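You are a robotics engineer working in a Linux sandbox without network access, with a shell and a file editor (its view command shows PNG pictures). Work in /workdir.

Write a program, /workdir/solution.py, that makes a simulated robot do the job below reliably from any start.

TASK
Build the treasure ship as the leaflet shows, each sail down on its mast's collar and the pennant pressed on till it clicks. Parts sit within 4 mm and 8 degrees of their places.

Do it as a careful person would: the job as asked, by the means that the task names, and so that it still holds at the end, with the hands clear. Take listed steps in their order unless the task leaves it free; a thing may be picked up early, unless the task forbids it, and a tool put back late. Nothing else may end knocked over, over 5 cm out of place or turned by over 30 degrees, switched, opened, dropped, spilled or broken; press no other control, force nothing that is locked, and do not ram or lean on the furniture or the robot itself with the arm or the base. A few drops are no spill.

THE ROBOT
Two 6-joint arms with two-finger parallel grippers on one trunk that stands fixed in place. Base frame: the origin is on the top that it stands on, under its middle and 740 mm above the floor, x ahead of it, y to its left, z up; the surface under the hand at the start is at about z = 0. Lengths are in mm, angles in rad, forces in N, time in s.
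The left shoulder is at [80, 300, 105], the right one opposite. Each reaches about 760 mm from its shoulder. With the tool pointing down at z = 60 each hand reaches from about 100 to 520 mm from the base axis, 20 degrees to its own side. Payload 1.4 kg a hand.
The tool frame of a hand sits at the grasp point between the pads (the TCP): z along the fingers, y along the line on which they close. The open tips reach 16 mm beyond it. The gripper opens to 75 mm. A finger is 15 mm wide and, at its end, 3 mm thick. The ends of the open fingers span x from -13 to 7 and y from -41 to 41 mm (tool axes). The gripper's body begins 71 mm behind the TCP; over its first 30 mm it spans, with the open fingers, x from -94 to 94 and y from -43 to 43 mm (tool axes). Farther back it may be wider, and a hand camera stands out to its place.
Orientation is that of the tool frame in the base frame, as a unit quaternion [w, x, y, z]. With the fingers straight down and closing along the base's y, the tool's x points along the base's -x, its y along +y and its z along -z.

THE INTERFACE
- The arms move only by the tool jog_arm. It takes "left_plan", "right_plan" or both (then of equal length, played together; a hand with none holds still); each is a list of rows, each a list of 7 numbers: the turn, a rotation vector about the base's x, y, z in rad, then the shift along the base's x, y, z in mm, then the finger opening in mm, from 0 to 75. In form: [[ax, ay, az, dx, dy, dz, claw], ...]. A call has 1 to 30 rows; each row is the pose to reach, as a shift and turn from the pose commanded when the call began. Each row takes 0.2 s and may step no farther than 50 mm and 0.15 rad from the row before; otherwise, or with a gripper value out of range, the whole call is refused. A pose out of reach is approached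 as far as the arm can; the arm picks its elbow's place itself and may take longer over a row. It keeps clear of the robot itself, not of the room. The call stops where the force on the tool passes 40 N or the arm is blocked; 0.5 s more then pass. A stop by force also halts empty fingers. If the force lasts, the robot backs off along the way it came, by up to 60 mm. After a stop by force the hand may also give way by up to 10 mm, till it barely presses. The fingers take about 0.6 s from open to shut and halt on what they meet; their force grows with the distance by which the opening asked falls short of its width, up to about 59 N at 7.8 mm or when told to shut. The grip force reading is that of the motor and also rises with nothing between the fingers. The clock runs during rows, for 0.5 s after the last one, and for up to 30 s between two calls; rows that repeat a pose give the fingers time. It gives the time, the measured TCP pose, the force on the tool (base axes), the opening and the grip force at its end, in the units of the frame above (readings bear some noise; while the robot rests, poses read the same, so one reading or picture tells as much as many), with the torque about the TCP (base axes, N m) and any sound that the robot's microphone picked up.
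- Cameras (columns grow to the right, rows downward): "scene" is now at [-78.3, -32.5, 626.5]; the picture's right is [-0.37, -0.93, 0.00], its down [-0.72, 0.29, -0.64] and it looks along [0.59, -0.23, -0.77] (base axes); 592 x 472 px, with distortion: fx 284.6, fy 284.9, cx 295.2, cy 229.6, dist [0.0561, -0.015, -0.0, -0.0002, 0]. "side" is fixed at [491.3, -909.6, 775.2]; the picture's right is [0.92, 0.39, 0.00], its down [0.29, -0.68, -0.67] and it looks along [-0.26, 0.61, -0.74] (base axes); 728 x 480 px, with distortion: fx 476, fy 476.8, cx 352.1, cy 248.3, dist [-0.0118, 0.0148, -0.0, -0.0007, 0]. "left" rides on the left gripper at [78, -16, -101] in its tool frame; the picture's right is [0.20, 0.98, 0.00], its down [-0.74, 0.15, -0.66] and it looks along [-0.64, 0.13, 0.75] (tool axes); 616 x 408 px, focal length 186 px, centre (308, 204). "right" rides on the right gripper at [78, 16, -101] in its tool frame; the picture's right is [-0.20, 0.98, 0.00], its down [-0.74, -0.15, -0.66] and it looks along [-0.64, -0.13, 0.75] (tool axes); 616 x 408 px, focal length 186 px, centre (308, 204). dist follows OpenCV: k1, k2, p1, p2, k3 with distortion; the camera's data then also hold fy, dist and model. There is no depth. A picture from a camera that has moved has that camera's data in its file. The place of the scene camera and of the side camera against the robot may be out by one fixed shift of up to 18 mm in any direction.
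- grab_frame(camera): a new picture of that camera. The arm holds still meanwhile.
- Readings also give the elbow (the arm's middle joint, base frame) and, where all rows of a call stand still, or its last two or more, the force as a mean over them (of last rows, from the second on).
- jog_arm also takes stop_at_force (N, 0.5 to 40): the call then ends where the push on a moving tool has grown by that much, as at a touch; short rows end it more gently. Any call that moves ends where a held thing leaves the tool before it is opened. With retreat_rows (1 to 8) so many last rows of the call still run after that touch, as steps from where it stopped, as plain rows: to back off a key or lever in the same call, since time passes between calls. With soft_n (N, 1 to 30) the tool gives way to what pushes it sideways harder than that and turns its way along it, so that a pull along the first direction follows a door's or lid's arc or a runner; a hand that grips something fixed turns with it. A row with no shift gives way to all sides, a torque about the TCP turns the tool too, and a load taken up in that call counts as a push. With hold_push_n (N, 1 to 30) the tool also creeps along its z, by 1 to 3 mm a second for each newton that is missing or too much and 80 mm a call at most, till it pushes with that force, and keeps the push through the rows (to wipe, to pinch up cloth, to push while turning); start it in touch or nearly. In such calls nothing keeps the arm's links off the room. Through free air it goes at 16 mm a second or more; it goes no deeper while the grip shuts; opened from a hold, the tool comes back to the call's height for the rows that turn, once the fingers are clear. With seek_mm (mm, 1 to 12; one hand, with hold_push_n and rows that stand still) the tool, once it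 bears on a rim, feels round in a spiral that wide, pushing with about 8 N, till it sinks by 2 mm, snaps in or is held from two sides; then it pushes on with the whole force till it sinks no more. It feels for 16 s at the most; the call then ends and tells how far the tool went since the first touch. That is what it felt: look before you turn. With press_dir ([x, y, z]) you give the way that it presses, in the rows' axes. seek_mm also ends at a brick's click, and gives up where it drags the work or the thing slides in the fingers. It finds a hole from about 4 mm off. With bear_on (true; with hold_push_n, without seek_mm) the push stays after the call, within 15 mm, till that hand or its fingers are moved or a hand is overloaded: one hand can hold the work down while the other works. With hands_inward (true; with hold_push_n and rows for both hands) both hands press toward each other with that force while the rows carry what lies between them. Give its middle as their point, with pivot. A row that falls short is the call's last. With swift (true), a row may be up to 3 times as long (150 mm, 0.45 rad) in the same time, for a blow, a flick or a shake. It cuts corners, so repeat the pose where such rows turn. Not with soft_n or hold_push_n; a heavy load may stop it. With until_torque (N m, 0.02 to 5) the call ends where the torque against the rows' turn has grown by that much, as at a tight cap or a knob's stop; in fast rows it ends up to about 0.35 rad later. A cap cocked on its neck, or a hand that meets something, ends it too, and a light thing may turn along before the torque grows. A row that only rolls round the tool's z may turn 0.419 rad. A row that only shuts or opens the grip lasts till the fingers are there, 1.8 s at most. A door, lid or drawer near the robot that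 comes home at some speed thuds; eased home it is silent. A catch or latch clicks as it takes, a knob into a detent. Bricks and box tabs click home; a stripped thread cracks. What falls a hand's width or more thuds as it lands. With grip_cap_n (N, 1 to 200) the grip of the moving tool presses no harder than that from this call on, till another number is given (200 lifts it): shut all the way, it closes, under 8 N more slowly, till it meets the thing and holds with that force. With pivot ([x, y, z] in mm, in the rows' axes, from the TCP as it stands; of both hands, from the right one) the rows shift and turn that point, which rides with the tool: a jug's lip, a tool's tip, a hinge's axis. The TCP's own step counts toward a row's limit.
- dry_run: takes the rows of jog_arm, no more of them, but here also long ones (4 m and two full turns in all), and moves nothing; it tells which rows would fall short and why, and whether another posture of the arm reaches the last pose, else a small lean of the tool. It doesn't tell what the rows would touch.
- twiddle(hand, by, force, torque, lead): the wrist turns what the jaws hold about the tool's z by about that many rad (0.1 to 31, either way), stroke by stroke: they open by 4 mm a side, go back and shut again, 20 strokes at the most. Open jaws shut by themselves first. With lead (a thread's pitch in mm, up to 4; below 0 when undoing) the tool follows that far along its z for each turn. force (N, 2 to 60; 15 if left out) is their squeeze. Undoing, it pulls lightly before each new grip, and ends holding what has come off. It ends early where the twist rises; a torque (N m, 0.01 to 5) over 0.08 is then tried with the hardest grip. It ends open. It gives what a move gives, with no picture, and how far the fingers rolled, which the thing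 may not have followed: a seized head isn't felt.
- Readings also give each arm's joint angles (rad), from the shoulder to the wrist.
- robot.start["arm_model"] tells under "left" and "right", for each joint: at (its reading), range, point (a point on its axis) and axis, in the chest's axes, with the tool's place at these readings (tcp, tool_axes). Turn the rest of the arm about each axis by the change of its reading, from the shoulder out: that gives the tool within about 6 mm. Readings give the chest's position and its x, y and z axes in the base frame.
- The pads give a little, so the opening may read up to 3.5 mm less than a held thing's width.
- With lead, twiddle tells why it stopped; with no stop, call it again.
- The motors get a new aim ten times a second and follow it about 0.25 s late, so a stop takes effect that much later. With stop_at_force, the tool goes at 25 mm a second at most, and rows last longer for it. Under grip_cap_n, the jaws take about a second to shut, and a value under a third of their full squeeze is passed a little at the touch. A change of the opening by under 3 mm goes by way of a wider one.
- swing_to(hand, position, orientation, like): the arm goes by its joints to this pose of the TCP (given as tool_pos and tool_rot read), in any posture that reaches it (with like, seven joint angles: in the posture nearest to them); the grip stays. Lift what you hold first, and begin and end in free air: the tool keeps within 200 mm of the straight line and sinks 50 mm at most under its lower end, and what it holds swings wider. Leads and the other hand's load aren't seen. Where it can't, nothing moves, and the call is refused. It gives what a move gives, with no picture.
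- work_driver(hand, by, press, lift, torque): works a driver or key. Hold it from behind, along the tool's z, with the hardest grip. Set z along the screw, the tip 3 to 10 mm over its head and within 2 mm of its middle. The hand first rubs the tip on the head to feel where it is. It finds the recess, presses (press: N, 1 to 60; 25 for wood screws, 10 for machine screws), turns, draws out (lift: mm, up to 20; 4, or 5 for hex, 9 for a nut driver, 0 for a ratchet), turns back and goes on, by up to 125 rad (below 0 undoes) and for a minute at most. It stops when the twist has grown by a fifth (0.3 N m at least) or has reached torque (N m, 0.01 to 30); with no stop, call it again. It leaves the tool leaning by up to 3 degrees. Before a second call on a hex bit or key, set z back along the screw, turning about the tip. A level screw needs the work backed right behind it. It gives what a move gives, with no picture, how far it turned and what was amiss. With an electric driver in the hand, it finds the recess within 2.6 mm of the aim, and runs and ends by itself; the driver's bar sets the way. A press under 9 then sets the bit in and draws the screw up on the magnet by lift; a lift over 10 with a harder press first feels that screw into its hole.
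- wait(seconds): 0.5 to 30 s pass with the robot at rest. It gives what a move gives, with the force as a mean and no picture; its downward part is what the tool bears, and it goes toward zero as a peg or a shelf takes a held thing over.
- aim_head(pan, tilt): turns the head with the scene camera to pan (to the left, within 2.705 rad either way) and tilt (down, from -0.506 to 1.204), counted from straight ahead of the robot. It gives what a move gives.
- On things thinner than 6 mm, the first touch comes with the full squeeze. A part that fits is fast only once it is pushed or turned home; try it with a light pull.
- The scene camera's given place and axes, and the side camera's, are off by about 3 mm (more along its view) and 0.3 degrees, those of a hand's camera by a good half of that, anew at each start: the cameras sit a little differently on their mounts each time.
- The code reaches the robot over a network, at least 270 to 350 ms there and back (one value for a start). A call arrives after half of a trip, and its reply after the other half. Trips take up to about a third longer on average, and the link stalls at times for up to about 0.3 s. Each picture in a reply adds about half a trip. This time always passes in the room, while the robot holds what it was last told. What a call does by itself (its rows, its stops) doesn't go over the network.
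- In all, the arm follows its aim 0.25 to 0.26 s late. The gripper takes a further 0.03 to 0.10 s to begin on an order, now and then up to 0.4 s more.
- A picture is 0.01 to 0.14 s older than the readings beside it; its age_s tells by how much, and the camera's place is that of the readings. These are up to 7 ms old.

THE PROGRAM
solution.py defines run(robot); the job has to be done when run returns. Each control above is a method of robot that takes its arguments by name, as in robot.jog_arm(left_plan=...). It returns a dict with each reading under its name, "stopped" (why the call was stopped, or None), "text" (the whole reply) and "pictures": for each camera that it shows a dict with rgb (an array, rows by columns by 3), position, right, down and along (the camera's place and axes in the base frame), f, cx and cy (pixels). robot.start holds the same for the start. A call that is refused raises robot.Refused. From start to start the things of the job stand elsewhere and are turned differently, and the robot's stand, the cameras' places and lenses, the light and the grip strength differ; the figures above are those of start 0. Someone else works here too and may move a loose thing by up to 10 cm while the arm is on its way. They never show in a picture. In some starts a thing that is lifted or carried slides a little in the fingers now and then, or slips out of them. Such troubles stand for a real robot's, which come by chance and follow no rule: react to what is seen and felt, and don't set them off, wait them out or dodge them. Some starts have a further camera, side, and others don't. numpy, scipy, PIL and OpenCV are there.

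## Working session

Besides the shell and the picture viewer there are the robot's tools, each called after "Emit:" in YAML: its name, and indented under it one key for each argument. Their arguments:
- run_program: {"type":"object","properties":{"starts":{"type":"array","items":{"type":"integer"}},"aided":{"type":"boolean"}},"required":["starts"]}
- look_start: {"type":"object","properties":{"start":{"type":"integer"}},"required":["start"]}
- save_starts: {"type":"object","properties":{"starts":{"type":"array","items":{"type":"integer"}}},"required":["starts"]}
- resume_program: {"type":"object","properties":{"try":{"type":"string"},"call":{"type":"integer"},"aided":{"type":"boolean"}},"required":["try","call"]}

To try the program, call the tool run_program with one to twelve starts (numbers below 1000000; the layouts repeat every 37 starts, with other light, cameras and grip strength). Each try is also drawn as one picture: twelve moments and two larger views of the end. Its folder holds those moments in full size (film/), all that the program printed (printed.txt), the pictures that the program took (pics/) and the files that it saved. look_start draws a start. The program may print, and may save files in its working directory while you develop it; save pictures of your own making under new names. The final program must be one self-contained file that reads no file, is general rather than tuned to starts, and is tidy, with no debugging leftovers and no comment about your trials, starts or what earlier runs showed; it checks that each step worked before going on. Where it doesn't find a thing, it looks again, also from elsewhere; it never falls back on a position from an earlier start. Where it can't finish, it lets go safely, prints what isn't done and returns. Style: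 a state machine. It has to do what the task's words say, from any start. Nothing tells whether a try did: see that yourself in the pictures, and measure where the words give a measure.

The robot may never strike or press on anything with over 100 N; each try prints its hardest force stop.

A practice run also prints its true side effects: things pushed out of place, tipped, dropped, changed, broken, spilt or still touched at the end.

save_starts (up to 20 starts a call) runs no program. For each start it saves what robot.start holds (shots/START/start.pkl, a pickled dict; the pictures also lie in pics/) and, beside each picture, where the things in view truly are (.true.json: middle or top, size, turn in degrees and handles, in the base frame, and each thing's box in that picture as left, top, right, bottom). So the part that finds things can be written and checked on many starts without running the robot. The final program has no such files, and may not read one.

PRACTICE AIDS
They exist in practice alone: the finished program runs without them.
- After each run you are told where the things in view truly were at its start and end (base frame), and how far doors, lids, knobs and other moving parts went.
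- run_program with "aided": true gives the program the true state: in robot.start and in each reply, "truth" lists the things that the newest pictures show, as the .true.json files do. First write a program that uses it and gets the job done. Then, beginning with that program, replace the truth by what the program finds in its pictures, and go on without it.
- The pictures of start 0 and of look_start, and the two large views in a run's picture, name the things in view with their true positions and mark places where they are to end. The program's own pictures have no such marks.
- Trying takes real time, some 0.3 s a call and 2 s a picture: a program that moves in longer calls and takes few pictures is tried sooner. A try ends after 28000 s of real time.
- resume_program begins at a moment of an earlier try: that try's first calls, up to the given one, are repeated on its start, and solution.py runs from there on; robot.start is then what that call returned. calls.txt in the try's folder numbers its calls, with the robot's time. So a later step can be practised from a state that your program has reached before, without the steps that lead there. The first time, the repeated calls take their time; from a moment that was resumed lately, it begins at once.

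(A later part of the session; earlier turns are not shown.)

```bash
cd /workdir; cat src/10_geometry.py src/20_arm.py src/30_space.py
```

```text
import itertools
import math
from collections import namedtuple

import cv2
import numpy as np
from scipy import ndimage
from scipy.spatial import ConvexHull
from scipy.spatial.transform import Rotation

# --------------------------------------------------------------------------
# Geometry. Poses are 4 x 4 matrices in mm; most helpers also take stacks.
# --------------------------------------------------------------------------

DEG = math.pi / 180
X, Y, Z = np.eye(3)


def shift(*offset):
    offset = np.asarray(offset[0] if len(offset) == 1 else offset, float)
    pose = np.tile(np.eye(4), offset.shape[:-1] + (1, 1))
    pose[..., :3, 3] = offset
    return pose


def turn(axis, angle):
    """A rotation about the coordinate axis with this index."""
    angle = np.asarray(angle, float)
    pose = np.tile(np.eye(4), angle.shape + (1, 1))
    i, j = (axis + 1) % 3, (axis + 2) % 3
    pose[..., i, i] = pose[..., j, j] = np.cos(angle)
    pose[..., j, i] = np.sin(angle)
    pose[..., i, j] = -pose[..., j, i]
    return pose


def make_pose(position, rotation):
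    pose = shift(position)
    pose[..., :3, :3] = rotation
    return pose


def inverse(pose):
    back = np.swapaxes(pose[..., :3, :3], -1, -2)
    return make_pose(-(back @ pose[..., :3, 3:])[..., 0], back)


def apply(pose, points):
    points = np.asarray(points, float)
    if points.ndim == 1:
        return pose[..., :3, :3] @ points + pose[..., :3, 3]
    return points @ np.swapaxes(pose[..., :3, :3], -1, -2) + pose[..., None, :3, 3]


def rotation(vector):
    return cv2.Rodrigues(np.asarray(vector, float))[0]


def rotation_vector(matrix):
    return Rotation.from_matrix(matrix[..., :3, :3]).as_rotvec()


def nudged(pose, step):
    """The pose shifted by step[:3] and turned about its origin by step[3:], in base axes."""
    return make_pose(pose[:3, 3] + step[:3], rotation(step[3:]) @ pose[:3, :3])


def difference(pose, origin):
    """The step that takes origin to pose."""
    return np.r_[pose[:3, 3] - origin[:3, 3], rotation_vector(pose[:3, :3] @ origin[:3, :3].T)]


def norm(vector):
    return np.linalg.norm(vector, axis=-1)


def unit(vector):
    return vector / np.maximum(norm(vector), 1e-9)[..., None]


def wrap(angle):
    return (angle + math.pi) % (2 * math.pi) - math.pi


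def heading(pose):
    return np.arctan2(pose[..., 1, 0], pose[..., 0, 0])


def lean(pose):
    return np.arccos(np.clip(pose[..., 2, 2], -1, 1))


def cross_matrix(vector):
    return np.cross(np.eye(3), np.asarray(vector)[..., None, :])
# --------------------------------------------------------------------------
# The arm: kinematics and shape. Joint angles are counted as on the right arm.
# --------------------------------------------------------------------------

SIDES = {"left": 1, "right": -1}
JOINT_LOW = np.array([-2.58, -1.535, 0.30, -1.535, -1.535, -2.059])
JOINT_HIGH = np.array([2.58, 2.059, 3.05, 1.535, 1.535, 2.059])
JOINT_AXES = ((2, 1), (1, 1), (1, 1), (1, 1), (2, -1), (0, 1))
SHOULDER, UPPER_ARM, FOREARM, WRIST = (20, 0, 105), 264.0, (245, 0, 60), 74.0
TOOL = shift(166.1, 0, -44.0) @ turn(1, math.pi / 2)
LINKS = (shift(*SHOULDER), shift(0, 0, UPPER_ARM) @ turn(1, -math.pi / 2), shift(*FOREARM),
         shift(WRIST, 0, 0), np.eye(4), TOOL)
WIDE_OPEN = 75.0


def arm_base(side):
    return np.array([60.0, 300.0 * SIDES[side], 0.0])


def link_frames(side, joints):
    """The frame behind each joint, and last the tool's."""
    joints = np.asarray(joints, float)
    pose, frames = shift(arm_base(side)), []
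    for i, (axis, sign) in enumerate(JOINT_AXES):
        frames.append(pose @ turn(axis, sign * joints[..., i]))
        pose = frames[-1] @ LINKS[i]
    return frames + [pose]


def forward(side, joints):
    return link_frames(side, joints)[-1]


def jacobian(side, joints):
    frames = link_frames(side, joints)
    axes = np.array([sign * frame[:3, axis] for frame, (axis, sign) in zip(frames, JOINT_AXES)])
    levers = frames[-1][:3, 3] - np.array([frame[:3, 3] for frame in frames[:6]])
    return np.vstack([np.cross(axes, levers).T, axes.T])


def solve_joints(side, pose):
    """The joint angles for tool poses, and the least room to a joint limit (below 0: out of reach)."""
    wrist = pose @ inverse(TOOL)
    offset = wrist[..., :3, 3] - arm_base(side)
    swing = np.arctan2(offset[..., 1], offset[..., 0])
    axes = turn(2, -swing) @ wrist
    pitch = np.arctan2(-axes[..., 2, 0], axes[..., 0, 0])
    pitch = wrap(pitch - math.pi / 2) + math.pi / 2
    sway = -np.arcsin(np.clip(axes[..., 1, 0], -1, 1))
    rest = turn(2, sway) @ turn(1, -pitch) @ axes
    roll = np.arctan2(rest[..., 2, 1], rest[..., 1, 1])
    out = norm(offset[..., :2]) - SHOULDER[0] - WRIST * np.cos(pitch)
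    up = offset[..., 2] - SHOULDER[2] + WRIST * np.sin(pitch)
    fore, crook = math.hypot(FOREARM[0], FOREARM[2]), math.atan2(FOREARM[2], FOREARM[0])
    cosine = (out ** 2 + up ** 2 - UPPER_ARM ** 2 - fore ** 2) / (2 * UPPER_ARM * fore)
    bend = np.arccos(np.clip(cosine, -1, 1))
    lift = np.arctan2(out, up) - np.arctan2(fore * np.sin(bend), UPPER_ARM + fore * np.cos(bend))
    elbow = bend + crook
    joints = np.stack([swing, lift, elbow, pitch + math.pi / 2 - lift - elbow, sway, roll], -1)
    return joints, np.minimum(joints - JOINT_LOW, JOINT_HIGH - joints).min(-1)


def tool_pose(position, azimuth, pitch):
    """The tool pointing down, raised by pitch toward the azimuth."""
    return shift(position) @ turn(2, azimuth) @ turn(1, math.pi - np.asarray(pitch))


def camera_mount(side):
    s = SIDES[side]
    along = unit(np.array([-0.6433, 0.1328 * s, 0.7540]))
    right = unit(np.cross(along, Z))
    return make_pose([77.65, -16.0 * s, -101.15], np.array([right, np.cross(along, right), along]).T)


# One finger as balls (x, z, radius) that touch the plane of its pad.
FINGER_BALLS = np.array([(-2.5, 14.4, 1.6), (1, 14.4, 1.6), (4.4, 14.4, 1.6), (-6, 9.5, 2.1), (-1, 9.5, 2.1), (4, 9.5, 2.1),
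                         (-11, 3, 2.8), (-4, 3, 2.8), (3.6, 3, 2.8), (-17, -5, 3.7), (-7, -5, 3.7), (3, -5, 3.7),
                         (-24, -15, 5), (-11, -15, 5), (2, -15, 5), (-33, -27, 7), (-16, -27, 7), (1, -27, 7),
                         (-47, -41, 9), (-24, -41, 9), (0, -41, 9.5), (-82, -57, 11), (-62, -55, 11), (-41, -55, 11),
                         (-20, -55, 11), (1, -55, 11)])
PALM_BALLS = np.array([(x, y, -76, 17) for x in (-80, -56, -31, -6) for y in (-30, 0, 30)]
                      + [(-44, 0, z, 32) for z in (-110, -140, -170)] + [(-82, 0, -98, 16)])


def hand_balls(side, opening):
    """Balls (x, y, z, radius) in the tool frame that cover the gripper and its camera."""
    x, z, r = FINGER_BALLS.T
    s = SIDES[side]
    fingers = [np.c_[x, sign * (opening / 2 + r), z, r] for sign in (1, -1)]
    stalk = [(x, -s * (x + 44) * 0.14, -120, 8) for x in (0, 15, 30, 45, 60)]
    camera = [(86 + 2 * k * s, -18 * s + 10 * k, -112, 18) for k in (-1, 1)]
    return np.vstack(fingers + [PALM_BALLS, stalk, camera])


LINK_BALLS = {1: np.array([(0, 0, z, r) for z, r in ((70, 36), (125, 36), (180, 42), (230, 52), (264, 55))]),
              2: np.array([(x, 0, 60, r) for x, r in ((30, 52), (85, 36), (135, 34), (185, 34), (245, 44))]),
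              3: np.array([(25, 0, 45, 38), (74, 0, 62, 40)])}


def carried(pose, balls):
    points = apply(pose, balls[:, :3])
    return np.concatenate([points, np.broadcast_to(balls[:, 3:], points.shape[:-1] + (1,))], -1)


def link_balls(frames):
    return np.concatenate([carried(frames[i], balls) for i, balls in LINK_BALLS.items()], -2)
# --------------------------------------------------------------------------
# Free space and paths through it.
# --------------------------------------------------------------------------

HEAD_BALLS = np.array([(8, 0, 0, 56)] + [(10 - 0.22 * z, 0, z, 30) for z in range(50, 560, 45)] + [(-110, 0, 610, 70)])
FOOT_BALLS = np.array([(0, 0, 15, 48), (5, 0, 60, 48), (18, 0, 105, 52)])
FIXED_BALLS = np.vstack([HEAD_BALLS] + [carried(shift(arm_base(side)), FOOT_BALLS) for side in SIDES])
JOINT_WEIGHTS = np.array([400.0, 400, 350, 240, 170, 110])
NO_BALLS = np.zeros((0, 4))


def ball_gap(balls, others):
    """The least gap between two sets of balls."""
    a, b = balls[..., :3], others[..., :3]
    squared = (a * a).sum(-1)[..., None] + (b * b).sum(-1)[..., None, :] - 2 * a @ np.swapaxes(b, -1, -2)
    return (np.sqrt(np.maximum(squared, 0)) - balls[..., 3:] - others[..., None, :, 3]).min((-1, -2))


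def box_gap(balls, boxes):
    """The least gap between balls and boxes, each a pose and half sizes. Gaps over 60 mm count as 60."""
    gap = np.full(balls.shape[:-2], 60.0)
    flat = balls.reshape(-1, 4)
    low, high = (flat[:, :3] - flat[:, 3:]).min(0), (flat[:, :3] + flat[:, 3:]).max(0)
    for pose, half in boxes:
        span = np.abs(pose[:3, :3]) @ half + 60
        if (pose[:3, 3] + span < low).any() or (pose[:3, 3] - span > high).any():
            continue
        excess = np.abs((balls[..., :3] - pose[:3, 3]) @ pose[:3, :3]) - half
        distance = norm(np.maximum(excess, 0)) + np.minimum(excess.max(-1), 0)
        gap = np.minimum(gap, (distance - balls[..., 3]).min(-1))
    return gap


class Space:
    """What one arm, with its gripper and what that holds, has to keep clear of."""

    def __init__(self, side, opening, boxes, other_arm=NO_BALLS, held=NO_BALLS):
        self.side, self.boxes = side, boxes
        self.hand = np.vstack([hand_balls(side, opening), held])
        self.others = np.vstack([FIXED_BALLS, other_arm])
        own_foot = norm(self.others[:, :2] - arm_base(side)[:2]) < 25
        self.beyond_foot = self.others[~own_foot]

    def gap(self, joints):
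        frames = link_frames(self.side, joints)
        hand, links = carried(frames[-1], self.hand), link_balls(frames)
        return np.min([(hand[..., 2] - hand[..., 3]).min(-1), box_gap(hand, self.boxes),
                       (links[..., 2] - links[..., 3]).min(-1) - 10, box_gap(links, self.boxes) - 5,
                       ball_gap(hand, self.others) - 5, ball_gap(links, self.beyond_foot) - 5,
                       ball_gap(hand, links[..., :5, :])], 0)

    def path(self, start, goal, margin=28.0):
        """Joint waypoints from start to goal, or None. The margin tapers toward tight ends."""
        ends = np.array([start, goal])
        end_gaps, end_places = self.gap(ends), forward(self.side, ends)[:, :3, 3]

        def free(a, b):
            line = np.linspace(a, b, int(norm((b - a) * JOINT_WEIGHTS) / 16) + 2)
            for joints in (line[::5], line):
                away = norm(forward(self.side, joints)[:, None, :3, 3] - end_places)
                if (self.gap(joints) < np.minimum(margin, (end_gaps - 3 + 0.15 * away).min(1))).any():
                    return False
            return True

        if free(start, goal):
            return [start, goal]
        trees = ([[start]], [[goal]])
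        chance = np.random.default_rng(0)
        for attempt in range(250):
            via = self.stopover(start, goal, chance, min(1.0, (attempt + 3) / 40))
            if via is None:
                continue
            joined = []
            for tree in trees:
                for branch in sorted(tree, key=lambda b: norm((b[-1] - via) * JOINT_WEIGHTS))[:2]:
                    if free(branch[-1], via):
                        tree.append(branch + [via])
                        joined.append(branch)
                        break
            if len(joined) == 2:
                rest, route = joined[0][1:] + [via] + joined[1][::-1], [start]
                while rest:
                    far = next((i for i in range(len(rest) - 1, 0, -1) if free(route[-1], rest[i])), 0)
                    route, rest = route + [rest[far]], rest[far + 1:]
                return route
        return None

    def stopover(self, start, goal, chance, spread):
        """A free posture between two others and above them."""
        between = start + np.clip(chance.uniform(-0.4, 1.4), 0, 1) * (goal - start)
        raised = np.r_[between[0], -0.6, 1.6, 1.0, 0, between[5]]
        via = between + chance.uniform(0, spread) * (raised - between) + chance.normal(0, 0.25 * spread, 6)
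        via = np.clip(via, JOINT_LOW + 0.1, JOINT_HIGH - 0.1)
        return via if self.gap(via) > 15 else None
```

```bash
cd /workdir; cat src/40_shapes.py src/50_sight.py
```

```text
# --------------------------------------------------------------------------
# Shapes: convex solids and painted lines, sampled along their edges.
# --------------------------------------------------------------------------

PAINTS = {"any": (1, 1, 1), "deck": (170, 140, 90), "red": (120, 30, 25), "wood": (125, 85, 50), "brown": (80, 48, 32),
          "yellow": (165, 135, 15), "green": (22, 90, 55), "blue": (25, 55, 115), "white": (160, 157, 135),
          "canvas": (125, 110, 75), "dark": (35, 33, 32), "felt": (40, 52, 78)}
PAINT = {name: i for i, name in enumerate(PAINTS)}
OUTLINE, CREASE, BORDER, DARK_INSIDE, DARK_LINE = range(5)
Solid = namedtuple("Solid", "bottom top side_paint top_paint bevel")
Mark = namedtuple("Mark", "points normals kind paint")


def rectangle(length, width, x=0.0, y=0.0):
    return np.array([(1, -1), (1, 1), (-1, 1), (-1, -1)]) * (length / 2, width / 2) + (x, y)


def circle(diameter, x=0.0, y=0.0, corners=20):
    angles = np.arange(corners) * 2 * math.pi / corners
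    return np.c_[np.cos(angles), np.sin(angles)] * diameter / 2 + (x, y)


def level(outline, z):
    return np.insert(np.asarray(outline, float), 2, z, axis=1)


def upright(outline, y):
    return np.insert(np.asarray(outline, float), 1, y, axis=1)


def prism(outline, low, high, paint, top=None, top_paint=None, bevel=0.0):
    return Solid(level(outline, low), level(outline if top is None else top, high), paint, top_paint or paint, bevel)


def plate(outline, front, back, paint, bevel=0.0):
    return Solid(upright(outline, front), upright(outline, back), paint, paint, bevel)


def loop(points, normals, kind, paint):
    """A closed painted line; a dark patch lies to its left as seen against the normal."""
    normals = np.broadcast_to(normals, points.shape)
    return Mark(np.vstack([points, points[:1]]), np.vstack([normals, normals[:1]]), kind, paint)


def faces_of(solid):
    """Corners, outward normal and paint of each side, then of the bottom and of the top."""
    count = len(solid.bottom)
    middle = (solid.bottom + solid.top).mean(0) / 2
    sides = [np.array([solid.bottom[i], solid.bottom[(i + 1) % count], solid.top[(i + 1) % count], solid.top[i]])
             for i in range(count)]
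    faces = []
    for i, corners in enumerate(sides + [solid.bottom, solid.top]):
        normal = unit(np.cross(corners, np.roll(corners, -1, 0)).sum(0))
        normal *= np.sign(normal @ (corners.mean(0) - middle))
        faces.append((corners, normal, PAINT[solid.top_paint if i > count else solid.side_paint]))
    return faces


def along(a, b, pitch):
    """Points spread over a segment, its direction, and the length that each point stands for."""
    length = norm(b - a)
    count = max(1, int(length / pitch + 0.437))
    return a + (b - a) * (np.arange(count)[:, None] + 0.5) / count, unit(b - a), length / count


class Shape:
    def __init__(self, solids, marks=(), pitch=1.5):
        self.solids = solids
        self.faces = [faces_of(solid) for solid in solids]
        planes = [np.array([np.r_[n, (c @ n).max()] for c, n, _ in faces]) for faces in self.faces]
        self.planes, self.starts = np.vstack(planes), np.cumsum([0] + [len(p) for p in planes[:-1]])
        self.corners = np.vstack([np.vstack([s.bottom, s.top]) for s in solids])
        self.low, self.high = self.corners.min(0), self.corners.max(0)
        self.middle, self.radius = (self.low + self.high) / 2, norm(self.high - self.low) / 2
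        rows = [row for i in range(len(solids)) for row in self.solid_edges(i, pitch)]
        for mark in marks:
            for i in range(len(mark.points) - 1):
                points, direction, length = along(mark.points[i], mark.points[i + 1], pitch)
                normal = unit(np.broadcast_to(mark.normals, mark.points.shape)[i:i + 2].sum(0))
                rows += [(p, direction, (normal, normal), (PAINT[mark.paint],) * 2, mark.kind, 0.0, length) for p in points]
        (self.points, self.directions, self.normals, self.paints, self.kinds, self.bevels,
         self.lengths) = (np.array(column) for column in zip(*rows))
        self.skin, self.skin_normals, self.skin_paints = self.surface()

    def inside(self, points):
        """For each point and solid, whether it lies within."""
        return np.maximum.reduceat(points @ self.planes[:, :3].T - self.planes[:, 3], self.starts, axis=1) < 0

    def solid_edges(self, index, pitch):
        solid, faces = self.solids[index], self.faces[index]
        count = len(solid.bottom)
        foreign = np.array([s.side_paint != solid.side_paint for s in self.solids])
        for i in range(count):
            j = (i + 1) % count
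            for a, b, pair in ((solid.bottom[i], solid.bottom[j], (i, count)), (solid.top[i], solid.top[j], (i, count + 1)),
                               (solid.bottom[j], solid.top[j], (i, j))):
                points, direction, length = along(a, b, pitch)
                normals, paints = [faces[k][1] for k in pair], [faces[k][2] for k in pair]
                kind = BORDER if paints[0] != paints[1] else CREASE if normals[0] @ normals[1] < 0.72 else OUTLINE
                covers = [self.inside(points + 0.3 * unit(faces[k][0].mean(0) - points) + 0.1 * faces[k][1]) for k in pair]
                for point, *cover in zip(points, *covers):
                    bare = [k for k in (0, 1) if not cover[k].any()]
                    if len(bare) == 2:
                        yield point, direction, normals, paints, kind, solid.bevel, length
                    elif bare and (cover[1 - bare[0]] & foreign)[:index].any():
                        yield point, direction, [normals[bare[0]]] * 2, [paints[bare[0]]] * 2, BORDER, 0.0, length

    def surface(self, count=260):
        """Points spread over the outside, with their normals and paints."""
        triangles = [(c[[0, i, i + 1]], n, p) for faces in self.faces for c, n, p in faces for i in range(1, len(c) - 1)]
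        corners, normals, paints = (np.array(column) for column in zip(*triangles))
        area = norm(np.cross(corners[:, 1] - corners[:, 0], corners[:, 2] - corners[:, 0]))
        chance = np.random.default_rng(0)
        pick = chance.choice(len(area), count, p=area / area.sum())
        points = (chance.dirichlet((1, 1, 1), count)[..., None] * corners[pick]).sum(1)
        bare = ~self.inside(points + 0.2 * normals[pick]).any(1)
        return points[bare], normals[pick][bare], paints[pick][bare]

    def hides(self, points, eye, grown):
        """Whether the shape, grown by so many mm, stands between the eye and each point."""
        normals = self.planes[:, :3]
        height = points @ normals.T - self.planes[:, 3] - grown
        climb = (eye - points) @ normals.T
        crossing = -height / np.where(np.abs(climb) < 1e-9, 1e-9, climb)
        enter = np.maximum.reduceat(np.where(climb < -1e-9, crossing, 0.0), self.starts, axis=1)
        leave = np.minimum.reduceat(np.where(climb < -1e-9, 1.0, crossing), self.starts, axis=1)
        return (enter < leave).any(1)

    def edges_seen_from(self, eye):
        """Index, place, kind, paint and the way to that paint, for the edge points that an eye sees."""
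        sight = unit(eye - self.points)
        facing = (self.normals * sight[:, None]).sum(-1)
        outline = (facing[:, 0] > 0) != (facing[:, 1] > 0)
        index = np.flatnonzero(outline | ((facing.min(1) > 0.12) & (self.kinds != OUTLINE)))
        index = index[~self.hides(self.points[index] + sight[index], eye, -0.15)]
        sight, outline, normals, direction = sight[index], outline[index], self.normals[index], self.directions[index]
        rows, front = np.arange(len(index)), facing[index].argmax(1)
        ridge, across = normals.sum(1), unit(np.cross(direction, sight))
        outward = np.where(outline[:, None], ridge, normals[rows, 1 - front] - normals[rows, front])
        across *= np.where((across * outward).sum(1) < -1e-9, -1, 1)[:, None]
        core = self.points[index] - self.bevels[index, None] * ridge / (1.001 + normals.prod(1).sum(1))[:, None]
        points = core + self.bevels[index, None] * np.where(outline[:, None], across, unit(ridge))
        kinds = np.where(outline, OUTLINE, self.kinds[index])
        return index, points, kinds, self.paints[index, front], np.where((kinds == DARK_INSIDE)[:, None], across, -across)
# --------------------------------------------------------------------------
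# Sight: fitting the edges of shapes to pictures.
# --------------------------------------------------------------------------

EDGE_WEIGHTS = np.array([1.0, 0.3, 0.8, 1.2, 0.6])


def spread(across, up, tilt, spin):
    """The covariance of a pose from its deviations in mm and degrees."""
    return np.diag(np.array([across, across, up, tilt * DEG, tilt * DEG, spin * DEG]) ** 2)


def hue_of(rgb):
    """Two log ratios of the colour channels, which shading leaves alone."""
    logs = np.log(np.asarray(rgb, np.float32) + 8)
    return np.stack([logs[..., 0] - logs[..., 1], logs[..., 1] - logs[..., 2]], -1)


PAINT_HUES = hue_of(list(PAINTS.values()))


def likeness(rgb, paints):
    """How well colours agree with paints, from 0 to 1."""
    off = (hue_of(rgb) - PAINT_HUES[paints]) / ((0.13, 0.2) + 0.3 * np.abs(PAINT_HUES[paints]))
    return np.where(paints == PAINT["any"], 1.0, np.exp(-0.5 * (off ** 2).sum(-1)))


class Node:
    """A pose that is known only so well, in the base frame or riding on another node."""

    def __init__(self, pose, covariance, parent=None, shape=None):
        self.local, self.covariance, self.parent, self.shape = pose, covariance, parent, shape

    @property
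    def pose(self):
        return self.local if self.parent is None else self.parent.pose @ self.local

    def chain(self):
        return [self] + (self.parent.chain() if self.parent else [])


class View:
    """A picture without distortion, and the node of the camera that took it."""

    def __init__(self, picture, node):
        self.node, self.focal = node, picture["f"]
        self.centre = np.array([picture["cx"], picture["cy"]]) - 0.5
        rgb = np.asarray(picture["rgb"], np.float32)
        self.size = np.array(rgb.shape[1::-1])
        self.clear = np.ones(rgb.shape[:2], np.float32)
        if "dist" in picture:
            ideal = np.array([[self.focal, 0, self.centre[0]], [0, self.focal, self.centre[1]], [0, 0, 1]])
            lens = ideal.copy()
            lens[1, 1] = picture["fy"]
            maps = cv2.initUndistortRectifyMap(lens, np.array(picture["dist"], float), None, ideal, tuple(self.size), cv2.CV_32F)
            rgb = cv2.remap(rgb, *maps, cv2.INTER_CUBIC, borderMode=cv2.BORDER_REPLICATE).clip(0, 255)
            self.clear = cv2.remap(self.clear, *maps, cv2.INTER_NEAREST)
        self.rgb = cv2.GaussianBlur(rgb, (0, 0), 0.55)

    def project(self, points):
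        """Pixels and depths of points in the base frame."""
        local = apply(inverse(self.node.pose), points)
        return local[..., :2] / np.maximum(local[..., 2:], 1.0) * self.focal + self.centre, local[..., 2]

    def rays(self, pixels):
        return np.insert((pixels - self.centre) / self.focal, 2, 1.0, axis=-1) @ self.node.pose[:3, :3].T

    def sample(self, pixels, image=None):
        flat = pixels.reshape(len(pixels), -1, 2).astype(np.float32)
        image = self.rgb if image is None else image
        found = cv2.remap(image, flat, None, cv2.INTER_LINEAR, borderMode=cv2.BORDER_REPLICATE)
        return found.reshape(pixels.shape[:-1] + image.shape[2:])

    def shows(self, points, screens=()):
        """Which points lie in the picture and behind none of the screening nodes."""
        pixels, depth = self.project(points)
        shown = (depth > 25) & (pixels > 3).all(1) & (pixels < self.size - 4).all(1)
        if shown.any():
            shown &= self.sample(pixels, self.clear) > 0.99
        for screen in screens:
            back = inverse(screen.pose)
            eye, local = apply(back, self.node.pose[:3, 3]), apply(back, points)
            close = shown & (norm(np.cross(unit(local - eye), screen.shape.middle - eye)) < screen.shape.radius + 2)
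            if close.any():
                lifted = local[close] + 3 * unit(eye - local[close])
                shown[close] = ~screen.shape.hides(lifted, eye, 0.8)
        return shown


class Sighting:
    """The edges of one thing in one view, and the picture's edges that lie near them."""

    STEP, PEAKS = 0.5, 7

    def __init__(self, view, thing, screens=()):
        self.view, self.thing = view, thing
        self.screens = [screen for screen in screens if screen is not thing]
        self.quality, self.count = 0.0, 0

    def lay_out(self, nodes):
        """Project the edges and work out how each moves across itself with the nodes."""
        view, shape, pose = self.view, self.thing.shape, self.thing.pose
        camera = view.node.pose
        index, points, kinds, paints, inward = shape.edges_seen_from(apply(inverse(pose), camera[:3, 3]))
        points = apply(pose, points)
        pixels, depth = view.project(points)
        tangents = (view.project(points + 0.01 * shape.directions[index] @ pose[:3, :3].T)[0] - pixels) * 100
        covered = np.cumsum(norm(tangents) * shape.lengths[index] * view.shows(points, self.screens))
        keep = np.flatnonzero(np.diff(covered // max(1.7, covered.max(initial=0) / 420), prepend=0))
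        self.count = len(keep)
        self.index, self.kinds, self.paints = index[keep], kinds[keep], paints[keep]
        self.points, self.pixels, self.tangents = points[keep], pixels[keep], unit(tangents[keep])
        normals = self.tangents[:, ::-1] * (1, -1)
        paint_side = view.project(self.points + 0.1 * inward[keep] @ pose[:3, :3].T)[0] - self.pixels
        self.normals = normals * np.where((normals * paint_side).sum(1) < 0, -1, 1)[:, None]
        slope = np.c_[self.normals * view.focal, -(self.normals * (self.pixels - view.centre)).sum(1)]
        self.slope = slope / depth[keep, None] @ camera[:3, :3].T
        self.jacobian = np.zeros((self.count, 6 * len(nodes)))
        for sign, chain in ((1, self.thing.chain()), (-1, view.node.chain())):
            for node in chain:
                axes = node.parent.pose[:3, :3] if node.parent else np.eye(3)
                moment = np.cross(self.points - node.pose[:3, 3], self.slope)
                at = 6 * nodes.index(node)
                self.jacobian[:, at:at + 6] += sign * np.c_[self.slope @ axes, moment @ axes]
        self.weights = EDGE_WEIGHTS[self.kinds]
        self.worth = 1 / (1 + self.weights.sum() / 45)
        return self.count >= 8

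    def search(self, reach):
        """Find the strongest edges of the picture within so many pixels across each edge point."""
        steps = np.arange(-reach - 2, reach + 2.01, self.STEP)
        line = self.pixels[:, None] + steps[:, None] * self.normals[:, None]
        profile = sum(self.view.sample(line + k * self.tangents[:, None]) for k in (-1.0, 0.0, 1.0)) / 3
        grey = profile.mean(-1)
        change = profile[:, 5:-3] - profile[:, 3:-5]
        rise = change.mean(-1)
        response = np.sqrt(rise ** 2 + 2.5 * change.var(-1))
        response = np.where((self.kinds == DARK_INSIDE)[:, None], rise, response)
        valley = (grey[:, 1:-7] + grey[:, 7:-1]) / 2 - grey[:, 4:-4] - 0.3 * np.abs(grey[:, 1:-7] - grey[:, 7:-1])
        response = np.where((self.kinds == DARK_LINE)[:, None], valley, response)
        before, peak, after = response[:, :-2], response[:, 1:-1], response[:, 2:]
        contrast = np.maximum(peak, 0) / (1.6 + 0.035 * grey[:, 5:-5])
        colour = likeness(profile[:, 8:-2], self.paints[:, None])
        strength = contrast ** 2 / (1 + contrast ** 2) * (0.25 + 0.75 * np.sqrt(colour)) * ((peak > before) & (peak >= after))
        offsets = steps[5:-5] + self.STEP * np.clip((after - before) / np.maximum(4 * peak - 2 * before - 2 * after, 1e-6), -1, 1)
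        best = np.argsort(-strength, axis=1)[:, :self.PEAKS]
        self.strengths, self.offsets = np.take_along_axis(strength, best, 1), np.take_along_axis(offsets, best, 1)

    def match(self, moved, blur):
        """For edges moved by so many pixels: their support, where they are drawn to, and how firmly."""
        pull = self.strengths * np.exp(-0.5 * ((self.offsets - moved[..., None]) / blur) ** 2)
        total = pull.sum(-1) + 1e-9
        return pull.max(-1), (pull * self.offsets).sum(-1) / total, self.weights * total / (total + 0.25)

    def equations(self, step, blur):
        """Its share of the normal equations at each of several steps of the nodes."""
        _, aim, firmness = self.match(step @ self.jacobian.T, blur)
        weighted = self.jacobian.T * (firmness * self.worth / (0.45 * blur) ** 2)[..., None, :]
        return weighted @ self.jacobian, (weighted @ aim[..., None])[..., 0]

    def support(self, step, blur=0.8):
        return self.match(step @ self.jacobian.T, blur)[0] @ self.weights / self.weights.sum()


class Fit:
    """Moves things and cameras, each within its own doubt, till the edges agree with the pictures."""

    def __init__(self, sightings):
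        self.sightings, self.locked = sightings, []
        self.nodes = list(dict.fromkeys(n for s in sightings for n in s.thing.chain() + s.view.node.chain()))
        self.believed = [node.local for node in self.nodes]
        self.prior = np.zeros((6 * len(self.nodes),) * 2)
        for i, node in enumerate(self.nodes):
            self.prior[6 * i:6 * i + 6, 6 * i:6 * i + 6] = np.linalg.inv(node.covariance)
        self.information = self.prior

    def move(self, step):
        for node, part in zip(self.nodes, step.reshape(-1, 6)):
            node.local = nudged(node.local, part)

    def run(self, least=0.45):
        """Lock on to each sighting in turn; one whose edges find too little support is left out."""
        for sighting in self.sightings:
            before = [node.local for node in self.nodes]
            if self.acquire(sighting, least):
                self.locked.append(sighting)
                self.polish()
            else:
                for node, pose in zip(self.nodes, before):
                    node.local = pose
        self.polish()
        return self

    def acquire(self, sighting, least):
        covariance = np.linalg.inv(self.information)
        taken = np.zeros(len(covariance))
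        chance = np.random.default_rng(0)
        for wide in (True, False):
            if not sighting.lay_out(self.nodes):
                return False
            doubt = math.sqrt(((sighting.jacobian @ covariance) * sighting.jacobian).sum(1).mean())
            doubt = float(np.clip(doubt, 0.5, 12 if wide else 1.2))
            sighting.search(math.ceil(2.8 * doubt + 1.5))
            steps = np.zeros((1, len(taken)))
            blur = max(1.0, 0.3 * doubt)
            if wide:
                draws = chance.normal(size=(int(60 + 50 * doubt), len(taken))) @ np.linalg.cholesky(covariance).T
                steps = np.vstack([steps, draws[np.argsort(-sighting.support(draws, blur))[:14]]])
            for blur in np.geomspace(1.3 * blur, 0.8, 9 if wide else 4):
                matrix, vector = sighting.equations(steps, blur)
                steps = np.linalg.solve(matrix + self.information, (vector - self.information @ taken)[..., None])[..., 0]
            support = sighting.support(steps)
            surprise = (((steps + taken) @ self.information) * (steps + taken)).sum(1)
            best = np.argmax(support - 0.004 * surprise)
            sighting.quality = support[best]
            self.move(steps[best])
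            taken += steps[best]
        return sighting.quality >= least

    def polish(self):
        self.locked = [sighting for sighting in self.locked if sighting.lay_out(self.nodes)]
        for sighting in self.locked:
            sighting.search(3)
        taken = np.concatenate([difference(node.local, pose) for node, pose in zip(self.nodes, self.believed)])
        step = np.zeros_like(taken)
        for blur in (0.9, 0.8, 0.7, 0.7):
            shares = [sighting.equations(step, blur) for sighting in self.locked]
            self.information = self.prior + sum(share[0] for share in shares)
            step = np.linalg.solve(self.information, sum(share[1] for share in shares) - self.prior @ taken)
        for sighting in self.locked:
            sighting.quality = sighting.support(step)
        self.move(step)

    def covariance(self, node):
        at = 6 * self.nodes.index(node)
        return np.linalg.inv(self.information)[at:at + 6, at:at + 6]

    def saw(self, thing):
        return any(sighting.thing is thing for sighting in self.locked)
```

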